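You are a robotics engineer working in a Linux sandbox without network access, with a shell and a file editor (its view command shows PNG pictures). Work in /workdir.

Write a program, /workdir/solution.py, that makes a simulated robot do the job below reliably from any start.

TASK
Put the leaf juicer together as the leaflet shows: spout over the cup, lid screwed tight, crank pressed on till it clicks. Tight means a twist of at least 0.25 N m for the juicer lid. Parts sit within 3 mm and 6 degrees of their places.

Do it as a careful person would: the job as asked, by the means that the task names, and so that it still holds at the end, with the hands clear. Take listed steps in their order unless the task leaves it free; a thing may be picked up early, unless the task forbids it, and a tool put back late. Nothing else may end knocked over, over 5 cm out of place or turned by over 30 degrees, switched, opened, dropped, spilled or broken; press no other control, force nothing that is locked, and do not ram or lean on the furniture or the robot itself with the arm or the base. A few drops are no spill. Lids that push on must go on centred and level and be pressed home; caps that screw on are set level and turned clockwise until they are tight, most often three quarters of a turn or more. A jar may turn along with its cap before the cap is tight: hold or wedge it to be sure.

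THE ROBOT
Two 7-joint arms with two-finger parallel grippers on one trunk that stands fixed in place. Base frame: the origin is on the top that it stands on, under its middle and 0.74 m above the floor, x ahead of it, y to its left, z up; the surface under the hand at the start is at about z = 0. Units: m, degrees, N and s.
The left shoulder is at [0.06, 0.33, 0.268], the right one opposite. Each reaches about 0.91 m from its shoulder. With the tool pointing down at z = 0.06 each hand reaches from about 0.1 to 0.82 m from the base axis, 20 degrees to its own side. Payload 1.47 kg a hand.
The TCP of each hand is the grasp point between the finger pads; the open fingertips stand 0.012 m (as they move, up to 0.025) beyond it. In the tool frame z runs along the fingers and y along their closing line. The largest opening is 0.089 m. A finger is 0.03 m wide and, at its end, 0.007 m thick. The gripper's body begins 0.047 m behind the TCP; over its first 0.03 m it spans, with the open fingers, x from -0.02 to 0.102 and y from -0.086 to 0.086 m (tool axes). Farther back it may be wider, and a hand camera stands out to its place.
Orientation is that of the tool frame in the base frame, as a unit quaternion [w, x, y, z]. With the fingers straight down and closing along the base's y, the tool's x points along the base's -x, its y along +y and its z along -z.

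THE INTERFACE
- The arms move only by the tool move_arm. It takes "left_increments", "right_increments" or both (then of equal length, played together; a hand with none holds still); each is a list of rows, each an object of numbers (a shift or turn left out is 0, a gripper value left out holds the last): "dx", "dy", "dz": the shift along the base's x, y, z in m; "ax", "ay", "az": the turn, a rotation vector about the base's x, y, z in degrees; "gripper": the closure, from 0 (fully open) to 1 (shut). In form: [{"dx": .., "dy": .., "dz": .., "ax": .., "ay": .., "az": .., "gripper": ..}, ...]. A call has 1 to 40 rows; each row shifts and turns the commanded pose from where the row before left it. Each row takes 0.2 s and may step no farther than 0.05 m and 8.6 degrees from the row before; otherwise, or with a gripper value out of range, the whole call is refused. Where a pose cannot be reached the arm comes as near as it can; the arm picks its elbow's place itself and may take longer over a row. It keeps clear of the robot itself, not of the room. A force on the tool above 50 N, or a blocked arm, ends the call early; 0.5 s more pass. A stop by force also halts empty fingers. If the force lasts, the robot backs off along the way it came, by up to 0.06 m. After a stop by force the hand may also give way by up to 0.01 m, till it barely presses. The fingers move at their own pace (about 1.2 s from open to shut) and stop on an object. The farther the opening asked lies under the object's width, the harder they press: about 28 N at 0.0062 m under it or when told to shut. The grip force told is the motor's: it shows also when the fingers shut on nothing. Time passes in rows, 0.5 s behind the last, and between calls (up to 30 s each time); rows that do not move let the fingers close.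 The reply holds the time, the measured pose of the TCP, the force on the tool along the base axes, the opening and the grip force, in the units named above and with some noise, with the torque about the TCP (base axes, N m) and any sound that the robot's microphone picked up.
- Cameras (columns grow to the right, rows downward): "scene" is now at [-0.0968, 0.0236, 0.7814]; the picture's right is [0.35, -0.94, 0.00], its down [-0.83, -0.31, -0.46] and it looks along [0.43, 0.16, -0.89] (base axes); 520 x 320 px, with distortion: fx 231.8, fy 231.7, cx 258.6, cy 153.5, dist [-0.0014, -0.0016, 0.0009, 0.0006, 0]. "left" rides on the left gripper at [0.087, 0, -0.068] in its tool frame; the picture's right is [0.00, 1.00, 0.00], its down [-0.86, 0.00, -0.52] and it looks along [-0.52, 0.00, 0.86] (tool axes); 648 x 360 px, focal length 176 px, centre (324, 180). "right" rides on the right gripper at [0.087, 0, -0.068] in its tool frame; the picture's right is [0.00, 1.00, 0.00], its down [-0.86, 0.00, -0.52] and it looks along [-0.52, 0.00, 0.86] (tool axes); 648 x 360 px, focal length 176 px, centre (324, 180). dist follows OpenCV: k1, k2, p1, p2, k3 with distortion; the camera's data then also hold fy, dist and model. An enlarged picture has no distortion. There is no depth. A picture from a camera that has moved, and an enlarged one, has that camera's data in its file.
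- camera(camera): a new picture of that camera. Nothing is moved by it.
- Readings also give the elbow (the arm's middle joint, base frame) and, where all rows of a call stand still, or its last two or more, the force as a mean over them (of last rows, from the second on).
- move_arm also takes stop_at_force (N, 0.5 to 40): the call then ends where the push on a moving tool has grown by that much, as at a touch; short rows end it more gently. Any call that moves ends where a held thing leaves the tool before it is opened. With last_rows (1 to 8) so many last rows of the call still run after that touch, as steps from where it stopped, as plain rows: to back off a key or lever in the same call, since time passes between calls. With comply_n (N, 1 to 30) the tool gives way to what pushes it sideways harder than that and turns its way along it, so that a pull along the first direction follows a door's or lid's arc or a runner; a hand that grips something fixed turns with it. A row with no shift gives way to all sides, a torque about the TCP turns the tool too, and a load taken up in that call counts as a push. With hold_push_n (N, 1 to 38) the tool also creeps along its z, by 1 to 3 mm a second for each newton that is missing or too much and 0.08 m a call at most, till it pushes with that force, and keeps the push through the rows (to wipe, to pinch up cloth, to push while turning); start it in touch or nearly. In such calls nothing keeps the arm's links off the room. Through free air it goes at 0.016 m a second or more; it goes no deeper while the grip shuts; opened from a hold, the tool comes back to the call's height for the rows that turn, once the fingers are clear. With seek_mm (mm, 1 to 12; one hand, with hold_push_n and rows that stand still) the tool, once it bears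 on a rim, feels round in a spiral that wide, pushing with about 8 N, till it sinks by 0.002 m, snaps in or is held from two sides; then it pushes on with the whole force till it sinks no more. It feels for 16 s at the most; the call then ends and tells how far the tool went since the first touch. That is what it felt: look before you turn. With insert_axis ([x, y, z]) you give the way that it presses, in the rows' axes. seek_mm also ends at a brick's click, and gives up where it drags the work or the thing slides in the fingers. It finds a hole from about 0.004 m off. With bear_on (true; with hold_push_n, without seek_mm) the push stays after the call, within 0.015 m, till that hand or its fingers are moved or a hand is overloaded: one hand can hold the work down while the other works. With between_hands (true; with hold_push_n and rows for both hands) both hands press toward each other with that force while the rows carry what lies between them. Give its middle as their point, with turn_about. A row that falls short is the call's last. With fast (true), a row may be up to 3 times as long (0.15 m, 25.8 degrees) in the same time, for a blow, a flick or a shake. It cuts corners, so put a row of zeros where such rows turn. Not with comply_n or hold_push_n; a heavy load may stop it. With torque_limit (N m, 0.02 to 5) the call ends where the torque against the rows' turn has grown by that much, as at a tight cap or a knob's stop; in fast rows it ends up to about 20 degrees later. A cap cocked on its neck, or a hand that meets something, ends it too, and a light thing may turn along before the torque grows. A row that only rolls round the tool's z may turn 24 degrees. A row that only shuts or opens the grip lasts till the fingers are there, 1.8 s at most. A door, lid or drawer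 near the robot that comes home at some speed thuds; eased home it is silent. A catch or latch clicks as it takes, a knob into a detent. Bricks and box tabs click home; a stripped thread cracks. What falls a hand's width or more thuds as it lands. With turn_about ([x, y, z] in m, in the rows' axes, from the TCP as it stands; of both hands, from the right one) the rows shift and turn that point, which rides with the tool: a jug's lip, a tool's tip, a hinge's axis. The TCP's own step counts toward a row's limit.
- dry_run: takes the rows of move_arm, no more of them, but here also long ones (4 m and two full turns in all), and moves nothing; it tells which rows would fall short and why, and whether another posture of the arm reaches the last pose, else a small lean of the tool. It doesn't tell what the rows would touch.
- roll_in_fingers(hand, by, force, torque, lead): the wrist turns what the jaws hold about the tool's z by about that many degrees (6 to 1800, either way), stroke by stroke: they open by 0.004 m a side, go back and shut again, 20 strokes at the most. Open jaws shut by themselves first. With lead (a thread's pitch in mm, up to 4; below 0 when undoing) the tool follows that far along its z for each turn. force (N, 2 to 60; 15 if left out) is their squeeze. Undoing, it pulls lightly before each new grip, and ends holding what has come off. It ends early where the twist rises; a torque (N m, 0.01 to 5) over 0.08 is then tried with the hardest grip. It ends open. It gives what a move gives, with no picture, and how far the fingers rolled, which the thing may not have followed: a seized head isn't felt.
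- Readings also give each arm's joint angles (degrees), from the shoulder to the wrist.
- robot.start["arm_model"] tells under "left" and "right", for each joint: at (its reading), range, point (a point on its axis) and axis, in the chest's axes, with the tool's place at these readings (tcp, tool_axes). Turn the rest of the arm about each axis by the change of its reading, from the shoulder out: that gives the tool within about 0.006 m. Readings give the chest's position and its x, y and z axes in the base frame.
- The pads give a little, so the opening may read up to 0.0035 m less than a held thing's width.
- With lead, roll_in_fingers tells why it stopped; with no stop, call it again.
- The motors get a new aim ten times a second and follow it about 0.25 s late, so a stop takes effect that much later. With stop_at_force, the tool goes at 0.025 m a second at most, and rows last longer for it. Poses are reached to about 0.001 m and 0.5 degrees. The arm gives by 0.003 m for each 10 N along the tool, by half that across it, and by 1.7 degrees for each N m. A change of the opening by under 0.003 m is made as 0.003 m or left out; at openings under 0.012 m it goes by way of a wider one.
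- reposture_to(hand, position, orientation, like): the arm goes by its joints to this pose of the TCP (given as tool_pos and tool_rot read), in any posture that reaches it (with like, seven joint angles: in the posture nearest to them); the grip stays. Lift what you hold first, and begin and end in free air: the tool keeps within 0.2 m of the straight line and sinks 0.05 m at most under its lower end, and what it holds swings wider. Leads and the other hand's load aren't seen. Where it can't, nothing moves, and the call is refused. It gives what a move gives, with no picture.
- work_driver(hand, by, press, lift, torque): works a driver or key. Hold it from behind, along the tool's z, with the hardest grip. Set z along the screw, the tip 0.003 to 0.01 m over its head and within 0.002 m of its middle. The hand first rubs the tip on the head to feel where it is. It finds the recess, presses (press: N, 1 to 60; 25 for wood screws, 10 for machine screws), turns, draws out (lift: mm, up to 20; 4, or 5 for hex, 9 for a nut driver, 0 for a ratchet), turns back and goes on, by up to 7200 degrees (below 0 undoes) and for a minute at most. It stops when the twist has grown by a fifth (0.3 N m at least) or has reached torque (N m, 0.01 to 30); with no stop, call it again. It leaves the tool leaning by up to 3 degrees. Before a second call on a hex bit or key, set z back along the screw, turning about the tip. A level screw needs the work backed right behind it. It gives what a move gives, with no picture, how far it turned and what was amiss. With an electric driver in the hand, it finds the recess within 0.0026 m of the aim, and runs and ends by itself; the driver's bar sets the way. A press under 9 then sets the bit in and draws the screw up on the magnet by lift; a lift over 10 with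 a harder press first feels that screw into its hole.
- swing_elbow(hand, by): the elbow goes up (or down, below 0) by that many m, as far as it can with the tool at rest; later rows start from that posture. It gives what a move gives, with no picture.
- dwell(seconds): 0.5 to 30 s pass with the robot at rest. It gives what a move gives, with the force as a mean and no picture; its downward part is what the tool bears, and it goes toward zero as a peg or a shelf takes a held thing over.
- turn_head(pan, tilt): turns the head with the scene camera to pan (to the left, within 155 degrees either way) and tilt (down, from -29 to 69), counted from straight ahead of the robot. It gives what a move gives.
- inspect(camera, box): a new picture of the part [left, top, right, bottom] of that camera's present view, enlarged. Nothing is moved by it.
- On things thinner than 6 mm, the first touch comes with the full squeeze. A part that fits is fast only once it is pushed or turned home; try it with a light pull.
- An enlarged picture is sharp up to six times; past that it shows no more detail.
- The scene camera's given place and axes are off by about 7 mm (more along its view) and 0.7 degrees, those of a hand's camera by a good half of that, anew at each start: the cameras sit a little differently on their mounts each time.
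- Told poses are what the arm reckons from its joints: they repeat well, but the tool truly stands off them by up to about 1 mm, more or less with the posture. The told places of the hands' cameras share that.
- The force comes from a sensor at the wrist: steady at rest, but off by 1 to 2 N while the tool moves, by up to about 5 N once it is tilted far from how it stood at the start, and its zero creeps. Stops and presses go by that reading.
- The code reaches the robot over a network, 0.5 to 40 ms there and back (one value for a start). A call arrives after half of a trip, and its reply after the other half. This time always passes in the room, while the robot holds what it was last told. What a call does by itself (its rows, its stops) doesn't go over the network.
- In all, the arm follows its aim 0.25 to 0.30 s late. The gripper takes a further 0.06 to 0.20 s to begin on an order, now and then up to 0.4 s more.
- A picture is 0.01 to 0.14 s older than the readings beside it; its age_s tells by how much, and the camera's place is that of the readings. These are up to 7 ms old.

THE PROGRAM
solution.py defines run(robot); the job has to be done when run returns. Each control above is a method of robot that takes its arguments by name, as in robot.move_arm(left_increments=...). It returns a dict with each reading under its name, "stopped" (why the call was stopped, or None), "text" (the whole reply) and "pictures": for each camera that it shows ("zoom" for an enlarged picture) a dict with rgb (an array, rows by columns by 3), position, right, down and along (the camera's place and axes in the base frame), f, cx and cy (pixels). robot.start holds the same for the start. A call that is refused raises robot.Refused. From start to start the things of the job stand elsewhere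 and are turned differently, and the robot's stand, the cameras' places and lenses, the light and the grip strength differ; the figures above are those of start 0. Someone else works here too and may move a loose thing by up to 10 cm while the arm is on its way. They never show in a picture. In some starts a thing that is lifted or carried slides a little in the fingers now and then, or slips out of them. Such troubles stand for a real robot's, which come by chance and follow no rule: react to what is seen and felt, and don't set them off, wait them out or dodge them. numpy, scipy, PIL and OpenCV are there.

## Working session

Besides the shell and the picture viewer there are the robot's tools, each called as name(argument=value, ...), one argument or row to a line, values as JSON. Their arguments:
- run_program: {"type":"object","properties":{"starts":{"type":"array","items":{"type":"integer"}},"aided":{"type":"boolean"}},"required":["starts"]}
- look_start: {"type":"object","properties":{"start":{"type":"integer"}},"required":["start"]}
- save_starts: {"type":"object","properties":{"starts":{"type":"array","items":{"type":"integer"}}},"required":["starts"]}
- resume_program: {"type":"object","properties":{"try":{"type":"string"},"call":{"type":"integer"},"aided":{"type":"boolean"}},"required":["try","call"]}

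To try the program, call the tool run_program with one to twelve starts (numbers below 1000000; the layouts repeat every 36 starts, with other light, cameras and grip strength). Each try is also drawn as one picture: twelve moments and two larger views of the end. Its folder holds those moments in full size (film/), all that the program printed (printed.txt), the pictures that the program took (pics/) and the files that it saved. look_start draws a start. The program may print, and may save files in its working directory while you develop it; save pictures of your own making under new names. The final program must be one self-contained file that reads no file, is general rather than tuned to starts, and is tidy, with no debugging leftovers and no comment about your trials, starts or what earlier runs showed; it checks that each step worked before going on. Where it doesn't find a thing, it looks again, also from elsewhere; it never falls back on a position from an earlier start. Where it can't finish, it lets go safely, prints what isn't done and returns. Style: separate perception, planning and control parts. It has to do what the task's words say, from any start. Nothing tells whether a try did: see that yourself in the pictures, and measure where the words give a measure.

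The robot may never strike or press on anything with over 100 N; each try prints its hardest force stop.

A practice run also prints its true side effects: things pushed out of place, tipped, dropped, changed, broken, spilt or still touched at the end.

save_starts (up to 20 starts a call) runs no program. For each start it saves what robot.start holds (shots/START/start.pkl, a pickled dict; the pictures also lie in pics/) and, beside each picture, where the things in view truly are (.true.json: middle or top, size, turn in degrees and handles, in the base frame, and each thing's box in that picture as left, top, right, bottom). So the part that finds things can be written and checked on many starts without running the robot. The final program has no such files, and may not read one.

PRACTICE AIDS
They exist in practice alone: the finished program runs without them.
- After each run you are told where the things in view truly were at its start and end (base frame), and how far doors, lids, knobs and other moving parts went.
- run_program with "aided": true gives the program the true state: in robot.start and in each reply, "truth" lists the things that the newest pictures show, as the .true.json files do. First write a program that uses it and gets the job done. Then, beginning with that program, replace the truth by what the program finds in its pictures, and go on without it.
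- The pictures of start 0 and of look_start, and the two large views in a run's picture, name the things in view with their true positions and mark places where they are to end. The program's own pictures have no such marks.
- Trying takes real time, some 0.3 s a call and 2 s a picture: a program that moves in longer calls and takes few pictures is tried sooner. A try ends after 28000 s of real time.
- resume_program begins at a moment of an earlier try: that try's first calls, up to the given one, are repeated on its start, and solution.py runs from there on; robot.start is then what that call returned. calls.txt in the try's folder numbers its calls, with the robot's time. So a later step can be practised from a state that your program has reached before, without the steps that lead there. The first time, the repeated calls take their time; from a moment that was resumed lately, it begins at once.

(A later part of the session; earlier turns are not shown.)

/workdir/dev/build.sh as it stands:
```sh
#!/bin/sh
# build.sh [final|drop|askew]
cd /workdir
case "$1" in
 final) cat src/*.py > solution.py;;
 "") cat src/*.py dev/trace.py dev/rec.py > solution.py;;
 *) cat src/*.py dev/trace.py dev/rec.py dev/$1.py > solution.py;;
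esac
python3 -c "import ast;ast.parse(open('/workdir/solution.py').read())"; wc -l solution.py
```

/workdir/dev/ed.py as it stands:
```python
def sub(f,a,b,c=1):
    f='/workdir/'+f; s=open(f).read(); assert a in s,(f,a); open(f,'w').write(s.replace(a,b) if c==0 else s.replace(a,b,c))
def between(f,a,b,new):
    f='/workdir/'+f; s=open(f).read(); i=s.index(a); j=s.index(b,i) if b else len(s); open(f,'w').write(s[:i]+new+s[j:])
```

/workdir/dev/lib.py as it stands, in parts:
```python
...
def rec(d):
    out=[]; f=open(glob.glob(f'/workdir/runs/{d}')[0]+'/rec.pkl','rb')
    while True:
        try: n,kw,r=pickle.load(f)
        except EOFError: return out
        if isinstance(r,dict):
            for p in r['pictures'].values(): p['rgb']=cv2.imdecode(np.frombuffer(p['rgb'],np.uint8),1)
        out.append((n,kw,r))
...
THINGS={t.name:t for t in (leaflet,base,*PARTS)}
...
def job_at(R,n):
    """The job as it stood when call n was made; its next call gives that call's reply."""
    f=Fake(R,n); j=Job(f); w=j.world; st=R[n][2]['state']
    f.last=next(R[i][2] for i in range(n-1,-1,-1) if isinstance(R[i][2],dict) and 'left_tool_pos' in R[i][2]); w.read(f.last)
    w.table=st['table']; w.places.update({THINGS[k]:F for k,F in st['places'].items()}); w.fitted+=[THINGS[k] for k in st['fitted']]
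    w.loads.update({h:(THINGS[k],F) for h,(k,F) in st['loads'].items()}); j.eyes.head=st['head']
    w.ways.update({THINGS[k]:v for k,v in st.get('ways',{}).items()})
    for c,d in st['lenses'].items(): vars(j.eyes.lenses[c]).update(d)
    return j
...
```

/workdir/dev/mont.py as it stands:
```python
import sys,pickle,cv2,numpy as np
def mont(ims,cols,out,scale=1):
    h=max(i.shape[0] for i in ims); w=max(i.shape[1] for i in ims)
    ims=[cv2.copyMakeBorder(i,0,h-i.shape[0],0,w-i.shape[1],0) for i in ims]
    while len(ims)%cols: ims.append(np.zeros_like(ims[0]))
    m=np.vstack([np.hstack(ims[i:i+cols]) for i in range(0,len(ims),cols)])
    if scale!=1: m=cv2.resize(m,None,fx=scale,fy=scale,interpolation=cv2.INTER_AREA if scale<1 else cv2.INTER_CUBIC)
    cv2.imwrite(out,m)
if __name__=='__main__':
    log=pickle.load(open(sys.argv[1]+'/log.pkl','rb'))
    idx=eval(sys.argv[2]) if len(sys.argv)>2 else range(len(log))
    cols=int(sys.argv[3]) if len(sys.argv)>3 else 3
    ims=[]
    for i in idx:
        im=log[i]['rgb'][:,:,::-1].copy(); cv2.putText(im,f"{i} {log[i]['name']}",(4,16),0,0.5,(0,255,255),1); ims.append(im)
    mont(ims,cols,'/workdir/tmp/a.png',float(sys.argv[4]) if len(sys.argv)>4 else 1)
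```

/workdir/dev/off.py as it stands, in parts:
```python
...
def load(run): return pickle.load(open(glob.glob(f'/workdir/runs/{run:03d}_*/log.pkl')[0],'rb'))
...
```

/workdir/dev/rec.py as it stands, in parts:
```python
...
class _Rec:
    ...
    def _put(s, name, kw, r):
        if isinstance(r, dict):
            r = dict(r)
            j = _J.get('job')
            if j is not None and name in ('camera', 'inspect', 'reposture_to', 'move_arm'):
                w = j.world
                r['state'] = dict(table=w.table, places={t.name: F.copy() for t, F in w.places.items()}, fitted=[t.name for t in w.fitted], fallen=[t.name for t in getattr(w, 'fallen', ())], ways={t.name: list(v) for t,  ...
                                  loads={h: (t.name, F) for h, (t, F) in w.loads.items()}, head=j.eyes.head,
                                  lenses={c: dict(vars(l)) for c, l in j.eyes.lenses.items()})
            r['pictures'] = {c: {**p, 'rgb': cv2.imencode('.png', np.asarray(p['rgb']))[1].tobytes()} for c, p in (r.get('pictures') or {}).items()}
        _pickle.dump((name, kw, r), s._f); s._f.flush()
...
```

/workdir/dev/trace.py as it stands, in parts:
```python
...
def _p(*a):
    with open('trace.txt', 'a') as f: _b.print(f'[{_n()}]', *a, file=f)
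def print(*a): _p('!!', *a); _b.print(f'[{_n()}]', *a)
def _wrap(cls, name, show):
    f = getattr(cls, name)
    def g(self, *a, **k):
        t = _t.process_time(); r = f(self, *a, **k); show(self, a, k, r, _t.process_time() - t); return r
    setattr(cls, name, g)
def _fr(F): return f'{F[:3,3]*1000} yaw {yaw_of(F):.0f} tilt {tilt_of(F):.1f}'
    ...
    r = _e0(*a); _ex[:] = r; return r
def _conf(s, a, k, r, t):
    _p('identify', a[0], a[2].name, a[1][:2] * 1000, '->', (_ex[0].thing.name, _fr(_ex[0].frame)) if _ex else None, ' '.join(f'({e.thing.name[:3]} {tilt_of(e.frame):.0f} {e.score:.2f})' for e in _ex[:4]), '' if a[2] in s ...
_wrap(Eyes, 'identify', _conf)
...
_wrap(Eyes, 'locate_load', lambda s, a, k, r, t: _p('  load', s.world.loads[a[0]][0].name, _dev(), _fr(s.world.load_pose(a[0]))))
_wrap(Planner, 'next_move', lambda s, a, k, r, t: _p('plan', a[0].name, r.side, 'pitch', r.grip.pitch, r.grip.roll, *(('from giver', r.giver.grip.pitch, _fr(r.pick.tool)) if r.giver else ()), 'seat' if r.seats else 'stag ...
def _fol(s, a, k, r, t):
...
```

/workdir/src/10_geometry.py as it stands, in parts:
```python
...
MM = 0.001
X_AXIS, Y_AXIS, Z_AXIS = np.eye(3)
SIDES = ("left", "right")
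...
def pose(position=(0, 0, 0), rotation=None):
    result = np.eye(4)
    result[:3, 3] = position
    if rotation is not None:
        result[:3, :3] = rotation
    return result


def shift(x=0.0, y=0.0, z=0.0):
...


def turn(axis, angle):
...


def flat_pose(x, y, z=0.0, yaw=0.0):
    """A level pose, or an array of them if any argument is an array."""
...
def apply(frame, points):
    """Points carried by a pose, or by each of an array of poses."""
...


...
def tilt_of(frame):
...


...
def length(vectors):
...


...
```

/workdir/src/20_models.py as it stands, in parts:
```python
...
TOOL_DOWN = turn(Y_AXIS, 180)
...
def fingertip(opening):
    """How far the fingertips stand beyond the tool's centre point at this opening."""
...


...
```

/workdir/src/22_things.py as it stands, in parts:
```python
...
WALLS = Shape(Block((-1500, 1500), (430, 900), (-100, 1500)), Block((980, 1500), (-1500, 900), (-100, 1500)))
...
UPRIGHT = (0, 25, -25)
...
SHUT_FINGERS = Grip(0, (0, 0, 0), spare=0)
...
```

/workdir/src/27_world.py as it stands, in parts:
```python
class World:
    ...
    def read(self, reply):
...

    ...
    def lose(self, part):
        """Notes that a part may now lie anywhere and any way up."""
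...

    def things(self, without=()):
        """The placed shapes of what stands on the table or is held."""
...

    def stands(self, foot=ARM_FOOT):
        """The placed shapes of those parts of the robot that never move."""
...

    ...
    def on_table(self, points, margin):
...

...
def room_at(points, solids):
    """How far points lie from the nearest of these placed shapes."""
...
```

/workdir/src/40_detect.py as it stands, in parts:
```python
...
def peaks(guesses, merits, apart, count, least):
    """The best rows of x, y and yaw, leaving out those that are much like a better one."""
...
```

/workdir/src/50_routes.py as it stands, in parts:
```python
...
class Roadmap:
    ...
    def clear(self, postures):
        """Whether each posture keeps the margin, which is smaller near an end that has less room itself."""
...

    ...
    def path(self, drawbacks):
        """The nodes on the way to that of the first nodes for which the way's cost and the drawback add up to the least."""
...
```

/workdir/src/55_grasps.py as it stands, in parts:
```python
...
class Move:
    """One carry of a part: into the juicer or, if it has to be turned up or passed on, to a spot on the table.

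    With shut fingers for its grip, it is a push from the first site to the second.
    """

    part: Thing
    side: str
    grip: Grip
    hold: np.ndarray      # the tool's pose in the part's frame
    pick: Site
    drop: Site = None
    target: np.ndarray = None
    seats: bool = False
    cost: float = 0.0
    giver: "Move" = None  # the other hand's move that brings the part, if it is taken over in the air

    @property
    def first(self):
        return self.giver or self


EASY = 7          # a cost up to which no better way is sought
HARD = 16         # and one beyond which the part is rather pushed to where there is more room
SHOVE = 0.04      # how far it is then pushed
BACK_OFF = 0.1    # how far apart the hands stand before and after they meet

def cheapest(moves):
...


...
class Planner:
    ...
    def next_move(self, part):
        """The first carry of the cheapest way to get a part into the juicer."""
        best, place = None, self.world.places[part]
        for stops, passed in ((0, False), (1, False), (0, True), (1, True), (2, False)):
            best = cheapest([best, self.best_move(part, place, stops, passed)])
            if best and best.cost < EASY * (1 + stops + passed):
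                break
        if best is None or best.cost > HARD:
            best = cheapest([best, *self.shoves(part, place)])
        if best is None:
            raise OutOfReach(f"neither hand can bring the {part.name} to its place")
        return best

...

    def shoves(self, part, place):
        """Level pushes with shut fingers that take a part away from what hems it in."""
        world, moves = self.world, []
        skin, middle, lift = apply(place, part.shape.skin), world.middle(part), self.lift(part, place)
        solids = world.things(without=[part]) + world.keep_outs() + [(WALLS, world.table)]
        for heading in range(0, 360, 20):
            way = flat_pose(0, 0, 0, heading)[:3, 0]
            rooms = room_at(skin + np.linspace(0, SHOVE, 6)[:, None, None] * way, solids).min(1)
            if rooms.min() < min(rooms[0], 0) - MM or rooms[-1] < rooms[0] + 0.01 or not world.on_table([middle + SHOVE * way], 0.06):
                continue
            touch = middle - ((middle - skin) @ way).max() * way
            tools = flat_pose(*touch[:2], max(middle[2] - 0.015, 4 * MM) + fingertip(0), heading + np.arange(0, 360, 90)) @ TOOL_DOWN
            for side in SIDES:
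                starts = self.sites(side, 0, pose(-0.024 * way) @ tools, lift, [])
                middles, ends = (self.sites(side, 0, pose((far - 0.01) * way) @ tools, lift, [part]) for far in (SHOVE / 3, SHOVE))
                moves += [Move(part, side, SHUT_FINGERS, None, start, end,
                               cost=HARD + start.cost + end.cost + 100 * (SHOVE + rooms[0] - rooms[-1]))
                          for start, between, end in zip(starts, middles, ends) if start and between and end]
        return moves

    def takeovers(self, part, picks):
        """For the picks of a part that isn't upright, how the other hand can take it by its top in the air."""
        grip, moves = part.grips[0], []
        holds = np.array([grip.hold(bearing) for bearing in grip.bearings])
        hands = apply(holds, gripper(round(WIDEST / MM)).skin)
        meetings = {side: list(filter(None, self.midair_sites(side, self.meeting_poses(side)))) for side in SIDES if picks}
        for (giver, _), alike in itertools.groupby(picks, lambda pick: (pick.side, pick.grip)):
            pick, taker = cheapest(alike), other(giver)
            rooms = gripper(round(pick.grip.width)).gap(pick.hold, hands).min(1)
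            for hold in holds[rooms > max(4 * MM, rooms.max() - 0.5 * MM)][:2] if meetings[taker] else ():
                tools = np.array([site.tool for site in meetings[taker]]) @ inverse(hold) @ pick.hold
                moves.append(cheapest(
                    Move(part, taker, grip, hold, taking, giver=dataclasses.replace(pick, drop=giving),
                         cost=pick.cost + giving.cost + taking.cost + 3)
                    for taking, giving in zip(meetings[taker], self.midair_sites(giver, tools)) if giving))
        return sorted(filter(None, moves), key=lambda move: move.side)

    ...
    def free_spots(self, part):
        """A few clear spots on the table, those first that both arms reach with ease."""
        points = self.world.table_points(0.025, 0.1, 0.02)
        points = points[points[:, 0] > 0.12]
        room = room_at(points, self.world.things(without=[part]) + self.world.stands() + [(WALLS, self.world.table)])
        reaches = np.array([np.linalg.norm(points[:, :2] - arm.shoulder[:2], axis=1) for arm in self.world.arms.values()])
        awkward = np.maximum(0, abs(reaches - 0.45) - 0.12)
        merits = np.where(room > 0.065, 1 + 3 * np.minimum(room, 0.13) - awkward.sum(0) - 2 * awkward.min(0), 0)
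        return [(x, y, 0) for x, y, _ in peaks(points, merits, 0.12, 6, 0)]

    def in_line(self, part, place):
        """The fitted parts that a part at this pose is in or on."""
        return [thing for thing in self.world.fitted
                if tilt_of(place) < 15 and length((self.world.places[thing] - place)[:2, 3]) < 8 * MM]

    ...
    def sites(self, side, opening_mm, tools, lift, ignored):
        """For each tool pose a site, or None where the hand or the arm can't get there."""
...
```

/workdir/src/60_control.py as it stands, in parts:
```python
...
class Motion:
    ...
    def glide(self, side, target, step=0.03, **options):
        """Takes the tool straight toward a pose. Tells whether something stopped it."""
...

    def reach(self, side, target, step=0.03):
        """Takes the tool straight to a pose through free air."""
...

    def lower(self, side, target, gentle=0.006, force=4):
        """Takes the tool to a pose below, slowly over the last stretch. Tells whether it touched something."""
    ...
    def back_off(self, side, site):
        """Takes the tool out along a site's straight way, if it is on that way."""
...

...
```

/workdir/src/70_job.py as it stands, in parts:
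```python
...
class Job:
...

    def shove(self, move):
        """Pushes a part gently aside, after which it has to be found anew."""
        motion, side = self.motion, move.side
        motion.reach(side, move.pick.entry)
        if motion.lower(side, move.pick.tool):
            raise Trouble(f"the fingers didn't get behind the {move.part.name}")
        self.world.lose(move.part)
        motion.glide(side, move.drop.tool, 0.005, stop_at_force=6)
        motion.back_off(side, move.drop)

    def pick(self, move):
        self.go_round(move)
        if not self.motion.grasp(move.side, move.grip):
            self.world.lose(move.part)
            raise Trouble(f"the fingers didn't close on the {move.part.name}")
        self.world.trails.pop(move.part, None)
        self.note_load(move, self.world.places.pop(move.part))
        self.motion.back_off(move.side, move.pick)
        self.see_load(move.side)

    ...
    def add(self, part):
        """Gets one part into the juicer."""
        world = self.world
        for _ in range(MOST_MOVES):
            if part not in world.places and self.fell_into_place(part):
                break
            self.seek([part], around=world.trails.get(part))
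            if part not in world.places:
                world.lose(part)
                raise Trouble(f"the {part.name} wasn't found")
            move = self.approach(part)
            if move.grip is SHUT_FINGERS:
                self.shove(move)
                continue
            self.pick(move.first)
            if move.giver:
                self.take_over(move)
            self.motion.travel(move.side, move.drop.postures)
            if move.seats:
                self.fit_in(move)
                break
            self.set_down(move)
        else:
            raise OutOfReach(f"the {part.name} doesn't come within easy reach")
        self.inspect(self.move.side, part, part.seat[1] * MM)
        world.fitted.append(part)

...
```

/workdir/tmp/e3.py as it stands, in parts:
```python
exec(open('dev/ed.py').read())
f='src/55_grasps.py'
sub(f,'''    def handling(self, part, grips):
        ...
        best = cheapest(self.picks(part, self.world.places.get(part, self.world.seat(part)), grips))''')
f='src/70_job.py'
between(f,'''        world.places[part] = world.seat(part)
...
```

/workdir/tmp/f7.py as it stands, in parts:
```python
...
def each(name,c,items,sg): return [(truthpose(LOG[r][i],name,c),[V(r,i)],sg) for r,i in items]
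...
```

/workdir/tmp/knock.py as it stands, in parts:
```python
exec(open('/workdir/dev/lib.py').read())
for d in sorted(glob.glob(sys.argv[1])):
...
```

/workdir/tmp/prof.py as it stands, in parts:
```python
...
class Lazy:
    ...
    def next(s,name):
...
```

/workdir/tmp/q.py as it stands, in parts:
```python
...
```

```bash
cd /workdir; cat > tmp/e4.py <<'E'
exec(open('dev/ed.py').read())
f='src/55_grasps.py'
sub(f,"With shut fingers for its grip, it is a push from the first site to the second.","With shut fingers for its grip, it drags the part from the first site to the second.")
sub(f,'''HARD = 16         # and one beyond which the part is rather pushed to where there is more room
SHOVE = 0.04      # how far it is then pushed
''','''HARD = 16         # and one beyond which the part is rather dragged to where there is more room
DRAG = 0.05       # how far it is then dragged
''')
sub(f,"*self.shoves(part, place)","*self.drags(part, place)")
between(f,'''    def shoves(''','''    def takeovers(''','''    def drags(self, part, place):
        """Ways to draw a part away from what hems it in, with shut fingers on it or in it."""
        world, middle, lift = self.world, self.world.middle(part), self.lift(part, place)
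        ways = flat_pose(0, 0, 0, np.arange(0, 360, 15))[:, :3, 0]
        swept = apply(place, part.shape.skin) + np.linspace(0, DRAG, 6)[:, None, None, None] * ways[:, None]
        rooms = room_at(swept, world.things(without=[part]) + world.stands() + [(WALLS, world.table)]).min(2)
        ways = ways[(rooms.min(0) > min(rooms[0, 0], 0) - MM) & world.on_table(middle + DRAG * ways, 0.03)]
        tools = np.array([flat_pose(*middle, yaw) @ turn(Y_AXIS, pitch) @ TOOL_DOWN @ shift(z=-fingertip(0))
                          for pitch in (*UPRIGHT, 45) for yaw in range(0, 360, 30)])
        moves = []
        for side in SIDES if len(ways) else ():
            starts = self.sites(side, 0, tools, lift, [part])
            for way in ways[np.argsort(-self.convenience(part, middle + DRAG * ways)[0])[:3]]:
                halves, ends = (self.sites(side, 0, pose(share * DRAG * way) @ tools, lift, [part]) for share in (0.5, 1))
                moves += [Move(part, side, SHUT_FINGERS, None, start, end, cost=HARD + start.cost + end.cost)
                          for start, half, end in zip(starts, halves, ends) if start and half and end]
        return moves

''')
between(f,'''        room = room_at(points, self.world.things(without=[part]) + self.world.stands() + [(WALLS''','''    def in_line(''','''        merits, room = self.convenience(part, points)
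        return [(x, y, 0) for x, y, _ in peaks(points, merits * (room > 0.065), 0.12, 6, 0)]

    def convenience(self, part, points):
        """How well these points would suit a part, and how much room there is round each."""
        room = room_at(points, self.world.things(without=[part]) + self.world.stands() + [(WALLS, self.world.table)])
        reaches = np.array([np.linalg.norm(points[:, :2] - arm.shoulder[:2], axis=1) for arm in self.world.arms.values()])
        awkward = np.maximum(0, abs(reaches - 0.45) - 0.12)
        return 1 + 3 * np.minimum(room, 0.13) - awkward.sum(0) - 2 * awkward.min(0), room

''')
f='src/70_job.py'
between(f,'''    def shove(self''','''    def pick(''','''    def drag(self, move):
        """Draws a part gently aside, after which it has to be found anew."""
        world, motion, side = self.world, self.motion, move.side
        motion.reach(side, move.pick.entry)
        motion.lower(side, move.pick.tool, gentle=move.part.shape.radius)
        world.lose(move.part)
        motion.glide(side, pose((move.drop.tool - move.pick.tool)[:3, 3]) @ world.tools[side], 0.005, stop_at_force=10)
        motion.back_off(side, move.drop)

''')
sub(f,"self.shove(move)","self.drag(move)")
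E
python3 tmp/e4.py; sed -i "s/r=f'{\"pass \" if m.giver else \"\"}{f.side} p{f.grip.pitch} r{f.grip.roll} {\"seat\" if m.seats else \"stage %d\"%tilt_of(m.target)} {m.cost:.1f}'/r=f'DRAG {m.side} {(m.drop.tool-m.pick.tool)[:2,3]} {m.cost:.1f}' if m.grip is SHUT_FINGERS else f'{\"pass \" if m.giver else \"\"}{f.side} p{f.grip.pitch} r{f.grip.roll} {\"seat\" if m.seats else \"stage %d\"%tilt_of(m.target)} {m.cost:.1f}'/" tmp/dropplan.py;  timeout 550 python3 tmp/dropplan.py "[1,63,125,269,278]"; tail -5 tmp/plan_a.txt
```

```text
1 16 lid tilt 0 [0.1  0.22] [(5, 'base'), (29, 'cup')] DRAG left [-0.04 -0.04] 22.6 2.7s
63 8 sieve tilt 90 [-0.    0.28] [(4, 'lfoot'), (170, 'base')] FAIL 1.1s
125 16 lid tilt 0 [0.09 0.23] [(13, 'base'), (13, 'lfoot')] DRAG left [-0.04 -0.04] 22.0 2.2s
269 33 bowl tilt 90 [0.82 0.16] [(25, 'leaflet'), (92, 'wall')] FAIL 0.5s
278 25 basket tilt 0 [0.15 0.31] [(3, 'lfoot'), (87, 'base')] FAIL 2.1s
15 6s cup:lrl 0.0/0.1 | sie:lrr 0.0/0.1 | bow:lrr 0.0/0.1 | bas:rrrrr 3.9/0.4 | sea:rr 0.0/0.0 | aug:rrr 0.0/0.0 | lid:rr 0.0/0.0 | cra*65:rrr 0.4/1.1 | cra:lrrr 0.0/0.0
21 8s cup:lrrr 0.0/0.0 | sie:rlllllrl 0.0/0.0 | bow:lrr 0.0/0.0 | bas:rll 0.0/0.0 | sea:ll 0.5/0.0 | aug:lrrlrr 1.5/0.4 | lid:rlll 1.3/0.0 | cra*65:lrr 0.4/1.1 | cra:lrrr 0.0/0.1
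24 5s cup:rr 0.1/0.2 | sie:rr 0.0/0.1 | bow:rr 0.0/0.3 | bas:rrr 0.8/0.4 | sea:lrr 0.0/0.0 | aug:rr 0.3/0.0 | lid:rr 0.0/0.1 | cra*65:rrr 0.4/1.3 | cra:rrr 0.0/0.0
27 6s cup:lrr 1.4/2.6 | sie:rr 0.4/1.2 | bow:rll 0.0/0.0 | bas:lrrrrrr 0.1/0.1 | sea:rlrr 1.4/0.0 | aug:rr 0.0/0.0 | lid:rrr 2.8/0.0 | cra*65:rrr 0.4/1.1 | cra:rlrll 0.0/0.2
33 5s cup:rll 0.4/0.7 | sie:lrr 0.0/0.0 | bow:rll 0.0/0.0 | bas:ll 0.0/0.0 | sea:ll 0.0/0.0 | aug:ll 0.0/0.0 | lid:llrlrr 0.1/0.3 | cra*65:lrrr 0.4/1.1 | cra:rrr 1.6/0.5
```

```bash
cd /workdir; cat > dev/dragtest.py <<'E'


# ---- development: drags each part once before it is taken ----
_dragged = set()
_next0, _drag0 = Planner.next_move, Job.drag
def _next(self, part):
    if part not in _dragged:
        m = cheapest(self.drags(part, self.world.places[part]))
        if m: return m
    return _next0(self, part)
def _drag(self, move):
    _dragged.add(move.part); _p('DRAG', move.part.name, self.world.middle(move.part) * 1000, (move.drop.tool - move.pick.tool)[:3, 3] * 1000, 'tilt', tilt_of(move.pick.tool)); _drag0(self, move)
Planner.next_move, Job.drag = _next, _drag
E
python3 - <<'E'
exec(open('dev/ed.py').read())
sub('dev/trace.py',"""'seat' if r.seats else 'stage ' + _fr(r.target)""","""'seat' if r.seats else 'DRAG' if r.target is None else 'stage ' + _fr(r.target)""")
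sub('dev/trace.py',"""def _conf(s, a, k, r, t):
""","""_t0 = tumbled; _tu = []
def tumbled(*a):
    r = _t0(*a); _tu[:] = sorted(r, key=lambda x: -x.score); return r
_wrap(Eyes, 'sees_seated', lambda s, a, k, r, t: _p('seated?', a[1].name, r))
def _conf(s, a, k, r, t):
    if _tu: _p('  tumbled', ' '.join(f'({e.score:.2f} {_fr(e.frame)})' for e in _tu[:2])); _tu.clear()
""")
sub('dev/rec.py',"fallen=[t.name for t in getattr(w, 'fallen', ())]","trails={t.name: p for t, p in w.trails.items()}")
sub('dev/lib.py',"    for c,d in st['lenses']","    w.trails.update({THINGS[k]:v for k,v in st.get('trails',{}).items()})\n    for c,d in st['lenses']")
E
dev/build.sh dragtest; cat dev/t
```

```text
2728 solution.py
#!/bin/sh
awk -v a=$2 -v b=$3 '{n=substr($1,2)+0} n>=a&&n<=b' /workdir/runs/$1/trace.txt | cut -c1-${4:-200}
```

run_program(
  starts=[3,14],
  aided=true,
)

```text
start 3: the program ran to its end; ended at 728 s after 526 calls; force stops 0; side effects: juicer seal on the floor; picture: runs/030_start3/film.png
truly, at the start (base frame, m): juice cup middle [0.313, -0.181, 0.026], turned -119.0 degrees; foam sieve middle [0.304, -0.288, 0.012], turned 7.0 degrees; spouted bowl middle [0.177, -0.092, 0.035], turned 123.0 degrees; strainer basket middle [0.22, 0.027, 0.031], turned -137.0 degrees; seal ring middle [0.118, 0.189, 0.005], turned 131.0 degrees; juicer auger middle [0.228, 0.19, 0.053], turned 140.0 degrees; juicer lid middle [0.244, -0.511, 0.022], turned 157.0 degrees; juicer crank middle [0.194, -0.686, 0.011], turned -117.0 degrees; juicer leaflet middle [0.529, -0.234, 0.133], turned -82.0 degrees
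truly, at the end (base frame, m): juice cup middle [0.188, -0.291, 0.038], turned -85.0 degrees; foam sieve middle [0.188, -0.291, 0.062], turned 48.0 degrees; spouted bowl middle [0.187, -0.241, 0.113], turned -90.0 degrees; strainer basket middle [0.187, -0.225, 0.127], turned 74.0 degrees; seal ring middle [0.535, 1.331, -0.714], turned 78.0 degrees; juicer auger middle [0.228, 0.19, 0.053], turned 140.0 degrees; juicer lid middle [0.244, -0.511, 0.022], turned 157.0 degrees; juicer crank middle [0.194, -0.686, 0.011], turned -117.0 degrees; juicer leaflet middle [0.529, -0.234, 0.133], turned -82.0 degrees
[180] Trouble: the bowl slipped out of the fingers.
[297] Trouble: the seal ring slipped out of the fingers.
[326] Trouble: the seal ring slipped out of the fingers.
[361] Trouble: the seal ring wasn't found.
[393] Trouble: the seal ring wasn't found.
[426] Trouble: the seal ring wasn't found.
[463] Trouble: the seal ring wasn't found.
[494] Trouble: the seal ring wasn't found.
[526] Trouble: the seal ring wasn't found.
[526] Giving up: the seal ring wasn't found. Not done: put in the seal ring, put in the auger, put in the lid, screw tight the lid, put in the crank, press home the crank.
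[526] cpu 145.7

start 14: the program ran to its end; ended at 895 s after 542 calls; force stops 0; side effects: none; picture: runs/030_start14/film.png
truly, at the start (base frame, m): juice cup middle [0.238, 0.355, 0.026], turned -138.0 degrees; foam sieve middle [0.308, 0.052, 0.012], turned 117.0 degrees; spouted bowl middle [0.342, 0.417, 0.035], turned -97.0 degrees; strainer basket middle [0.7, 0.304, 0.031], turned 32.0 degrees; seal ring middle [0.518, 0.568, 0.005], turned 57.0 degrees; juicer auger middle [0.277, 0.485, 0.053], turned 28.0 degrees; juicer lid middle [0.241, 0.109, 0.022], turned 131.0 degrees; juicer crank middle [0.163, -0.019, 0.011], turned -166.0 degrees; juicer leaflet middle [0.572, -0.009, 0.133], turned -139.0 degrees
truly, at the end (base frame, m): juice cup middle [0.281, 0.227, 0.038], turned -43.0 degrees; foam sieve middle [0.281, 0.227, 0.062], turned -176.0 degrees; spouted bowl middle [0.317, 0.262, 0.113], turned -135.0 degrees; juicer auger middle [0.328, 0.273, 0.152], turned -16.0 degrees; juicer lid middle [0.328, 0.274, 0.157], turned 152.0 degrees; juicer crank middle [0.305, 0.25, 0.211], turned -135.0 degrees; juicer leaflet middle [0.572, -0.009, 0.133], turned -139.0 degrees
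[541] The juicer is put together.
[542] cpu 92.8
```

```bash
cd /workdir; grep -E "DRAG |identify|tumbled|!!|touched|seated" runs/030_start14/trace.txt | cut -c1-190 | tail -n +9; echo; dev/t 030_start3 270 345 220
```

```text
[44] identify right auger [280.3 484.2] -> ('auger', '[279. 484.   0.] yaw -0 tilt 0.0') (aug 0 0.70) 
[50] identify left cup [235.1 355.6] -> ('cup', '[237.1 353.7   0. ] yaw 0 tilt 0.0') (cup 0 0.68) 
[50] DRAG cup [237.1 353.7  26. ] [-25.  -43.3   0. ] tilt 155.00000000000003
[60]   tumbled (0.56 [203.7 322.5   5.4] yaw -67 tilt 16.5) (0.56 [203.8 322.5   5.6] yaw -89 tilt 16.5)
[60] identify left cup [216.5 317.6] -> ('cup', '[215.3 318.5   0. ] yaw -0 tilt 0.0') (cup 0 0.61) (cup 180 0.60) 
[67]   tumbled (0.55 [216.3 317.5   0.7] yaw -61 tilt 2.4) (0.54 [215.3 319.1  52. ] yaw 171 tilt 179.3)
[67] identify right cup [215.3 318.5] -> ('cup', '[215.1 319.6   0. ] yaw -0 tilt 0.0') (cup 0 0.60) (cup 180 0.58) 
[95]   touched 4.5 above target [281.6 227.6  12.5] yaw 90 tilt 0.1
[106] identify left sieve [290.4  60.6] -> ('sieve', '[310.4  50.4   0. ] yaw 0 tilt 0.0') (sie 0 0.71) 
[110] identify left sieve [310.4  50.4] -> ('sieve', '[306.7  51.7   0. ] yaw 0 tilt 0.0') (sie 0 0.71) 
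[110] DRAG sieve [306.7  51.7  12. ] [48.3 12.9  0. ] tilt 180.0
[120] identify left sieve [352.7  63.7] -> ('sieve', '[352.1  63.1   0. ] yaw 0 tilt 0.0') (sie 0 0.78) (sie 180 0.49) 
[126]   tumbled (0.68 [357.5  61.9   1.3] yaw 127 tilt 1.1) (0.65 [357.8  61.8   1.8] yaw 144 tilt 1.7)
[126] identify right sieve [352.1  63.1] -> ('sieve', '[356.9  62.2   0. ] yaw -0 tilt 0.0') (sie 0 0.74) 
[146]   touched 4.4 above target [281.4 227.5  50.4] yaw 60 tilt 0.3
[157] identify left bowl [343.1 417.2] -> ('bowl', '[344. 435.   0.] yaw -97 tilt 0.0') (bow 0 0.76) (bow 0 0.57) (bow 0 0.56) (bas 0 0.50) 
[157] DRAG bowl [341.9 419.1  35. ] [48.3 12.9  0. ] tilt 180.0
[159]   touched 35.3 above target 
[166]   tumbled (0.67 [348.  438.2  -0.1] yaw -97 tilt 0.3) (0.58 [348.  438.3   0.5] yaw -74 tilt 0.2)
[166] identify left bowl [346.6 420.4] -> ('bowl', '[348.  438.1   0. ] yaw -97 tilt 0.0') (bow 0 0.73) (bow 0 0.55) (bow 0 0.52) (bas 0 0.51) 
[172] identify left bowl [346.2 422.1] -> ('bowl', '[346.2 435.5   0. ] yaw -97 tilt 0.0') (bow 0 0.82) (bow 0 0.69) (bow 0 0.63) (bow 0 0.57) 
[193]   touched 4.9 above target [326.4 274.6  78.9] yaw -135 tilt 0.3
[203] identify left basket [665.6 304.1] -> ('basket', '[698.7 302.6   0. ] yaw 0 tilt 0.0') (bas 0 0.72) 
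[207] identify left basket [698.7 302.6] -> ('basket', '[699.  302.9   0. ] yaw 0 tilt 0.0') (bas 0 0.74) 
[207] DRAG basket [699.  302.9  30.5] [-43.3  25.    0. ] tilt 180.0
[217]   tumbled (0.65 [658.3 318.8   0.1] yaw -32 tilt 2.9) (0.57 [652.  321.5   0.8] yaw -37 tilt 6.8)
[217] identify left basket [657.1 323.3] -> ('basket', '[658.4 321.6   0. ] yaw 0 tilt 0.0') (bas 0 0.70) (bas 180 0.63) 
[222]   tumbled (0.57 [659.1 323.1  62.3] yaw 18 tilt 177.7) (0.56 [647.9 355.7   9.3] yaw -74 tilt 35.9)
[222] identify left basket [658.4 321.6] -> ('basket', '[659.2 323.2   0. ] yaw -0 tilt 0.0') (bas 0 0.75) (bas 180 0.66) 
[245]   touched 4.4 above target [328.1 272.8  97.4] yaw -15 tilt 0.3
[255] identify left seal ring [516.7 568.1] -> ('seal ring', '[517.5 566.5   0. ] yaw 0 tilt 0.0') (sea 0 0.90) 
[255] DRAG seal ring [517.5 566.5   4.9] [-25.  -43.3   0. ] tilt 180.0
[265] identify left seal ring [493.1 526.6] -> ('seal ring', '[493.4 527.7   0. ] yaw -0 tilt 0.0') (sea 0 0.93) 
[270] identify left seal ring [493.4 527.7] -> ('seal ring', '[493.6 528.6   0. ] yaw 0 tilt 0.0') (sea 0 0.92) 
[293]   touched 8.7 above target [327.2 273.5 152.6] yaw 0 tilt 0.4
[303] identify left auger [275.3 483.9] -> ('auger', '[275.8 485.    0. ] yaw 0 tilt 0.0') (aug 0 0.76) 
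[303] DRAG auger [275.8 485.   52.5] [48.3 12.9  0. ] tilt 180.0
[305]   touched 52.6 above target 
[312] identify left auger [287.7 493.1] -> ('auger', '[272.6 484.6   0. ] yaw -0 tilt 0.0') (aug 0 0.88) 
[317] identify left auger [272.6 484.6] -> ('auger', '[273.2 484.7   0. ] yaw -0 tilt 0.0') (aug 0 0.81) 
[341]   touched 4.8 above target [326.1 275.7 100.3] yaw -45 tilt 0.4
[352] identify right lid [241.6 107.7] -> ('lid', '[239.5 109.    0. ] yaw 131 tilt 0.0') (lid 0 0.84) (lid 0 0.74) (lid 0 0.72) (lid 0 0.72) 
[353] DRAG lid [239.5 109.   21.4] [ 25.  -43.3   0. ] tilt 180.0
[355]   touched 21.7 above target 
[362] identify right lid [256.   95.8] -> ('lid', '[252.6  95.9   0. ] yaw 135 tilt 0.0') (lid 0 0.83) (lid 0 0.73) (lid 0 0.72) (lid 0 0.72) 
[368] identify left lid [252.6  95.9] -> ('lid', '[253.4  95.9   0. ] yaw 135 tilt 0.0') (lid 0 0.81) (lid 0 0.73) (lid 0 0.72) (lid 0 0.72) 
[408]   touched 4.4 above target [326.7 275.  144.4] yaw 164 tilt 0.1
[452] identify left crank [162.8 -16.7] -> ('crank', '[197.8 -32.8  11. ] yaw -166 tilt 90.0') (cra 90 0.79) 
[452] DRAG crank [161.2 -20.1  11. ] [50.  0.  0.] tilt 180.0
[462]   tumbled (0.67 [232.6 -37.7   9. ] yaw -172 tilt 90.1) (0.63 [207.1 -20.8  74.5] yaw -152 tilt 109.7)
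[462] identify left crank [197.8 -20.4] -> ('crank', '[232.1 -37.2  11. ] yaw -172 tilt 90.0') (cra 90 0.70) 
[468]   tumbled (0.71 [234.8 -37.1   9.3] yaw -172 tilt 89.1) (0.70 [234.5 -36.9   9.4] yaw -172 tilt 88.8)
[468] identify right crank [197.  -20.8] -> ('crank', '[234.4 -36.8  11. ] yaw -172 tilt 90.0') (cra 90 0.72) 
[485]   touched 4.3 above target [137.2 158.4   1.4] yaw -90 tilt 0.1
[495] identify right crank [137.4 126.1] -> ('crank', '[136.9 156.6   0. ] yaw -90 tilt 0.0') (cra 0 0.83) 
[525]   touched 4.7 above target [326.9 272.5 192.2] yaw -135 tilt 0.4
[536]   touched 4.4 above target 
[541] !! The juicer is put together.
[542] !! cpu 92.8

[275]   go left 1 [ 69. -14. -15.  90.   6.  74. 134.] off 4
[276]   go right 1 [ 90.  -7.   0. 103.   0.  84. 135.] off 7
[279] identify right seal ring [112.1 151.1] -> ('seal ring', '[110.3 152.    0. ] yaw -0 tilt 0.0') (sea 0 0.93) 
[279] plan seal ring right pitch 0 0 seat cost 1.1 (0.0 0.4) 0.4s
[281]   go right 1 [ 82.   6.   0. 115.   0.  58. 157.] off 5
[284] identify right seal ring [110.3 152. ] -> ('seal ring', '[109.5 150.7   0. ] yaw 0 tilt 0.0') (sea 0 0.92) 
[289]   locate seal ring agr 0.74 v0.9 d [-0.  -0.3  0.1] [-0.  -0.3 -0. ] [109.5 150.5   0.1] yaw -0 tilt 0.3
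[295]   load seal ring agr 0.70 v0.8 d [-0.2  0.1 -0.2] [-1.1 -0.8  0. ] [108.9 150.3 163.3] yaw -0 tilt 1.4
[296]   go left 1 [ 30.  -7.   0. 103.  -0.  84. 135.] off 1
[297]    reply reposture_to {'hand': 'right'} ['heard: thud', 'stopped (right hand): the held thing left the tool; the commanded pose is now the measured one']
[297] !! Trouble: the seal ring slipped out of the fingers.
[299]   go right 1 [ 38. -63.   0. 159.   0.  84.  98.] off 3
[302] seated? seal ring False
[303]   go right 1 [ 50. -52.   0. 135.   0.  97.  65.] off 1
[306]   go right 1 [ 50. -52.   0. 135.   0.  97.   0.] off 1
[309] identify right seal ring [ 425.2 -374.1] -> ('seal ring', '[ 425.8 -374.9    0. ] yaw 0 tilt 0.0') (sea 0 0.85) 
[309] plan seal ring right pitch 0 0 seat cost 1.6 (0.0 0.4) 0.2s
[311]   go right 1 [ -5. -21.   0. 144.   0.  57. 130.] off 2
[314] identify right seal ring [ 425.8 -374.9] -> ('seal ring', '[ 425.1 -376.2    0. ] yaw -0 tilt 0.0') (sea 0 0.91) 
[319]   locate seal ring agr 0.69 v0.9 d [-0.2  0.1  0. ] [-0.1  0.2  0. ] [ 424.9 -376.     0. ] yaw 0 tilt 0.2
[325]   load seal ring agr 0.69 v0.8 d [ 1.1 -0.1 -0.5] [ 0.6 -0.   0.4] [ 424.1 -377.5  162.7] yaw -0 tilt 0.3
[326]    reply reposture_to {'hand': 'right'} ['heard: thud', 'stopped (right hand): the held thing left the tool; the commanded pose is now the measured one']
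[326] !! Trouble: the seal ring slipped out of the fingers.
[328]    reply move_arm {} ["right joints allow a turn about the tool's z of: [210.0, -270.0]", 'heard: thud, thud']
[329]   go right 1 [ 10. -52.   0. 135.   0.  97.   0.] off 0
[332]   go right 1 [ 30. -34.   0. 126.   0.  88.  65.] off 1
[335]   tumbled (-0.06 [ 528.7 -175.2   20.1] yaw 19 tilt 50.0) (-0.06 [ 530.5 -176.3   15.8] yaw 18 tilt 48.3)
[335] identify right seal ring [ 536.8 -172.4] -> None  NO
[336]   tumbled (-0.06 [ 531.8 -178.9   18.2] yaw -117 tilt 45.6) (-0.06 [ 528.4 -179.3   20.7] yaw -120 tilt 49.6)
[336] identify right seal ring [ 494.2 -192.1] -> None  NO
[337]   go right 1 [-10. -34.   0. 126.   0.  88. 135.] off 1
[340]   tumbled (-0.06 [568.3 -94.3  14. ] yaw -95 tilt 32.9) (-0.06 [565.2 -97.   19.9] yaw -103 tilt 38.6)
[340] identify right seal ring [573.7 -91.9] -> None  NO
[341]   tumbled (-0.06 [564.4 -98.   17.6] yaw 89 tilt 29.8) (-0.06 [ 558.4 -103.8   29.6] yaw 78 tilt 37.4)
[341] identify right seal ring [ 550.2 -115.8] -> None  NO
[342]   go left 1 [ 50.  -7.   0. 103.  -0.  84.  65.] off 3
[345]   tumbled (-0.06 [ 505.8 -246.4   48.4] yaw -80 tilt 74.9) (-0.06 [ 504.6 -244.2   51.9] yaw -79 tilt 76.3)
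[345] identify left seal ring [ 521.8 -270.3] -> None  NO
```

```bash
cd /workdir; cat > tmp/sl3.py <<'E'
exec(open('/workdir/dev/lib.py').read())
def lite(d):
    out=[]; f=open(d+'/rec.pkl','rb')
    while True:
        try: n,kw,r=pickle.load(f)
        except EOFError: return out
        if isinstance(r,dict): r['pictures']={}
        out.append((n,kw,r))
nr=0
for d in sorted(glob.glob(sys.argv[1])):
    if not os.path.exists(d+'/rec.pkl'): continue
    R=lite(d); nr+=1; st=None; prev=None
    for i,(c,k,r) in enumerate(R):
        if not isinstance(r,dict): continue
        st=r.get('state',st)
        if 'left_tool_pos' not in r: continue
        for s in SIDES:
            if r['stopped'] and 'left the tool' in r['stopped'] and s in r['stopped'][:40] and st and s in st['loads']:
                p=np.array(r[s+'_tool_pos']); nm=st['loads'][s][0]; q=np.array(prev[s+'_tool_pos'])
                nxt=next((x[2]['state']['places'][nm] for x in R[i+1:] if isinstance(x[2],dict) and 'state' in x[2] and nm in x[2]['state']['places']),None)
                print(d[5:],c[:4],nm,'call dt %.1f moved %.2f of %.2f'%(r['clock']-prev['clock'],length(p-q),length(np.array(k.get('position',p))-q)),'z %.2f'%p[2],'->',None if nxt is None else 'landed %.2f away tilt %.0f'%(length((nxt[:3,3]-p)[:2]),tilt_of(nxt)))
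        prev=r
print(nr)
E
python3 tmp/sl3.py 'runs/0[123]*'; python3 tmp/q.py 030_start3 324 330
```

```text
019_start0 move bowl call dt 2.8 moved 0.16 of 0.16 z 0.23 -> None
019_start3 move auger call dt 1.8 moved 0.08 of 0.08 z 0.19 -> landed 0.00 away tilt 0
019_start4 move sieve call dt 2.1 moved 0.13 of 0.13 z 0.17 -> landed 0.01 away tilt 0
019_start4 move sieve call dt 2.4 moved 0.16 of 0.16 z 0.19 -> None
019_start7 move crank call dt 2.3 moved 0.15 of 0.15 z 0.19 -> landed 0.11 away tilt 0
019_start8 repo cup call dt 1.9 moved 0.29 of 0.36 z 0.23 -> None
020_start15 repo basket call dt 1.4 moved 0.13 of 0.17 z 0.33 -> landed 0.06 away tilt 0
020_start15 move crank call dt 2.1 moved 0.12 of 0.12 z 0.15 -> landed 0.04 away tilt 90
022_start8 repo sieve call dt 2.4 moved 0.11 of 0.11 z 0.23 -> landed 0.08 away tilt 0
022_start8 repo lid call dt 2.6 moved 0.11 of 0.11 z 0.26 -> landed 0.28 away tilt 90
022_start8 move crank call dt 1.7 moved 0.06 of 0.06 z 0.09 -> landed 0.07 away tilt 90
023_start21 move auger call dt 1.9 moved 0.10 of 0.10 z 0.19 -> landed 0.01 away tilt 0
023_start23 repo lid call dt 1.3 moved 0.16 of 0.37 z 0.25 -> landed 0.22 away tilt 157
023_start23 move crank call dt 2.2 moved 0.05 of 0.05 z 0.33 -> landed 0.08 away tilt 90
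023_start23 move crank call dt 2.2 moved 0.13 of 0.13 z 0.17 -> landed 0.09 away tilt 0
023_start26 move crank call dt 2.2 moved 0.14 of 0.14 z 0.17 -> landed 0.10 away tilt 90
024_start0 repo cup call dt 2.2 moved 0.13 of 0.14 z 0.20 -> landed 0.09 away tilt 0
024_start0 repo auger call dt 1.5 moved 0.18 of 0.21 z 0.31 -> None
024_start1 move auger call dt 2.1 moved 0.13 of 0.13 z 0.23 -> landed 0.02 away tilt 90
024_start1 move lid call dt 2.2 moved 0.13 of 0.13 z 0.16 -> landed 0.02 away tilt 0
024_start5 move bowl call dt 2.6 moved 0.16 of 0.16 z 0.23 -> landed 0.12 away tilt 90
026_start0 move auger call dt 1.7 moved 0.11 of 0.11 z 0.21 -> landed 0.00 away tilt 90
026_start0 move auger call dt 1.9 moved 0.13 of 0.13 z 0.23 -> landed 0.02 away tilt 90
026_start0 move auger call dt 1.6 moved 0.10 of 0.10 z 0.14 -> landed 0.03 away tilt 90
026_start0 repo auger call dt 1.9 moved 0.07 of 0.09 z 0.28 -> landed 0.26 away tilt 90
026_start0 repo lid call dt 1.6 moved 0.18 of 0.30 z 0.24 -> landed 0.06 away tilt 0
026_start0 move crank call dt 1.8 moved 0.14 of 0.14 z 0.17 -> landed 0.11 away tilt 0
026_start1 move auger call dt 2.5 moved 0.14 of 0.14 z 0.24 -> landed 0.02 away tilt 90
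026_start1 move crank call dt 1.6 moved 0.11 of 0.11 z 0.14 -> landed 0.07 away tilt 0
026_start5 move crank call dt 1.4 moved 0.05 of 0.05 z 0.16 -> landed 0.09 away tilt 0
027_start22 repo basket call dt 1.4 moved 0.15 of 0.17 z 0.30 -> landed 0.05 away tilt 0
027_start22 move auger call dt 1.7 moved 0.10 of 0.10 z 0.19 -> landed 0.03 away tilt 90
028_start36 move bowl call dt 5.2 moved 0.11 of 0.11 z 0.10 -> None
028_start47 repo bowl call dt 1.5 moved 0.02 of 0.23 z 0.23 -> landed 0.02 away tilt 0
028_start47 move bowl call dt 2.2 moved 0.16 of 0.16 z 0.23 -> landed 0.07 away tilt 0
029_start12 move cup call dt 4.0 moved 0.09 of 0.09 z 0.12 -> landed 0.76 away tilt 90
029_start15 repo seal ring call dt 6.0 moved 0.31 of 0.32 z 0.27 -> landed 0.34 away tilt 0
029_start2 move sieve call dt 2.2 moved 0.16 of 0.16 z 0.19 -> landed 0.00 away tilt 0
029_start4 repo seal ring call dt 1.9 moved 0.40 of 0.44 z 0.23 -> None
029_start7 repo cup call dt 1.9 moved 0.08 of 0.19 z 0.21 -> landed 0.02 away tilt 0
029_start7 repo basket call dt 1.7 moved 0.12 of 0.21 z 0.26 -> landed 0.04 away tilt 0
029_start7 repo seal ring call dt 1.6 moved 0.18 of 0.40 z 0.23 -> landed 0.07 away tilt 0
030_start3 repo bowl call dt 1.9 moved 0.03 of 0.12 z 0.23 -> landed 0.01 away tilt 0
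030_start3 repo seal ring call dt 2.1 moved 0.37 of 0.38 z 0.25 -> landed 0.28 away tilt 0
030_start3 repo seal ring call dt 3.4 moved 0.17 of 0.25 z 0.24 -> None
92
324 dwell {'seconds': 0.5}
    L [0.441, 0.11, 0.36] [28.5, -7.4, 1.3, 103.4, 0.3, 83.7, 134.9] R [0.409, -0.362, 0.192] [-7.3, -20.9, 2.1, 143.8, 0.8, 57.1, 129.0]
325 inspect {'camera': 'right', 'box': array([214, 175, 364, 258])}
326 reposture_to {'hand': 'right', 'position': array([ 0.21, -0.22,  0.24]), 'orientation': array([-0.  ,  0.61,  0.79, -0.  ]), 'like': array([ 36.74, -63.8 ,   0.  , 159.51,   0.01,  84.28, -68.17])}
    L [0.441, 0.11, 0.36] [28.5, -7.4, 1.3, 103.4, 0.3, 83.7, 134.9] R [0.297, -0.246, 0.237] [19.7, -46.5, 0.2, 153.3, -0.3, 72.9, 13.9]
    ['heard: thud', 'stopped (right hand): the held thing left the tool; the commanded pose is now the measured one']
327 move_arm {'right_increments': 1}
    L [0.441, 0.11, 0.36] [28.5, -7.4, 1.3, 103.4, 0.3, 83.7, 134.9] R [0.297, -0.246, 0.237] [19.6, -46.5, 0.2, 153.3, -0.3, 72.9, 13.9]
328 move_arm {'right_increments': 1}
    L [0.441, 0.11, 0.36] [28.5, -7.4, 1.3, 103.4, 0.3, 83.7, 134.9] R [0.297, -0.246, 0.237] [19.6, -46.5, 0.2, 153.3, -0.3, 72.9, 13.9]
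    ['heard: thud, thud']
329 reposture_to {'hand': 'right', 'position': array([ 0.27, -0.29,  0.36]), 'orientation': array([ 0.  ,  1.  ,  0.09, -0.  ]), 'like': array([ 10.03, -51.69,   0.  , 135.14,   0.  ,  96.55,   0.03])}
    L [0.441, 0.11, 0.36] [28.5, -7.3, 1.3, 103.4, 0.3, 83.7, 134.9] R [0.267, -0.294, 0.36] [9.7, -51.9, 0.1, 135.3, 0.1, 96.3, -0.3]
```

View /workdir/runs/030_start3/film.png

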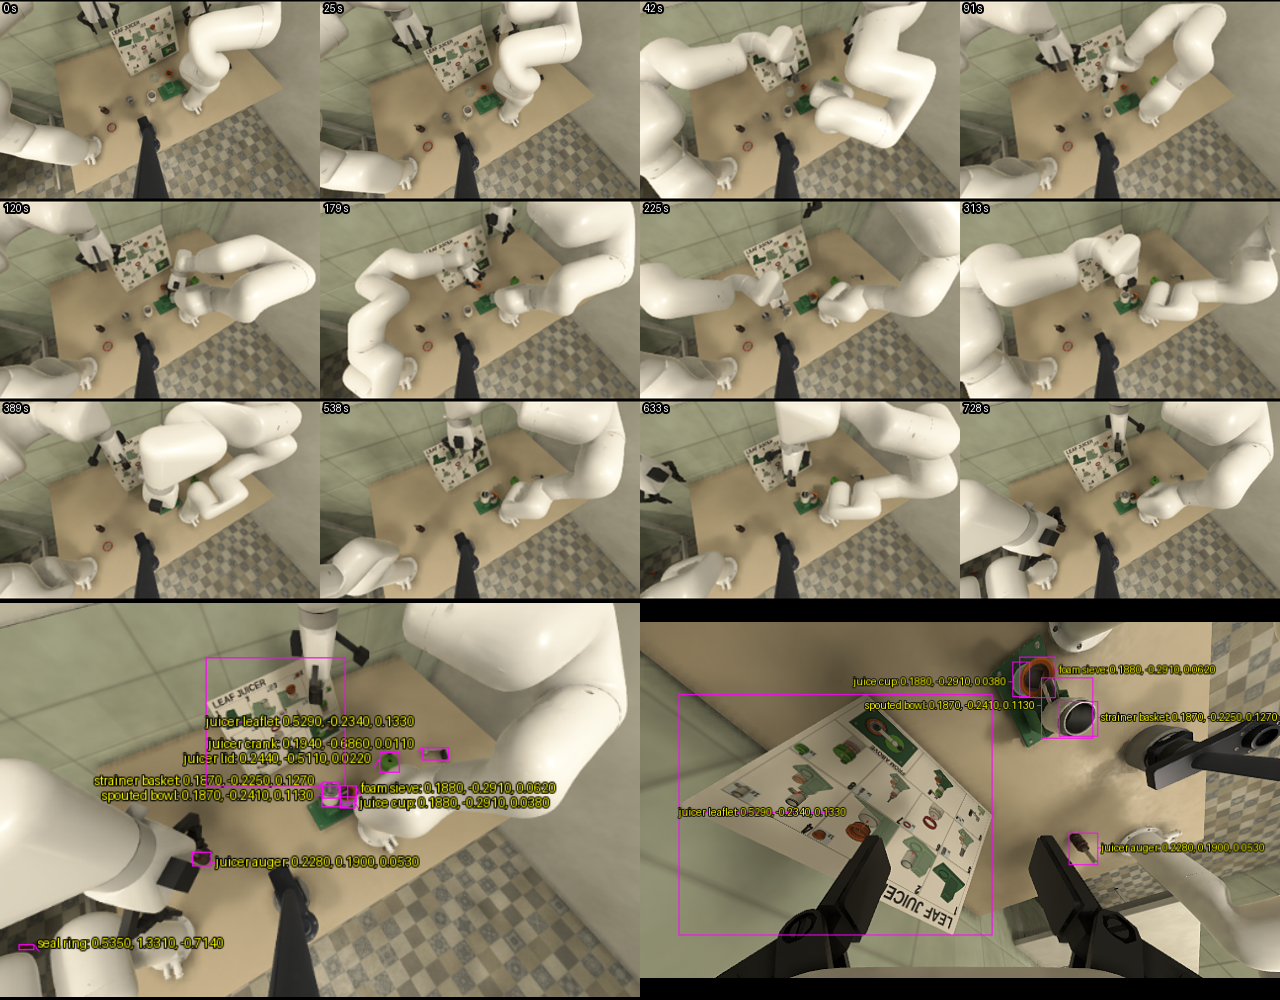

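```bash
cd /workdir; python3 - <<'E'
exec(open('dev/ed.py').read())
f='src/55_grasps.py'
sub(f,"        world, middle, lift = self.world, self.world.middle(part), self.lift(part, place)\n","        world, middle, lift = self.world, apply(place, part.shape.middle * Z_AXIS), self.lift(part, place)\n")
E
dev/build.sh drop
```

```text
2744 solution.py
```

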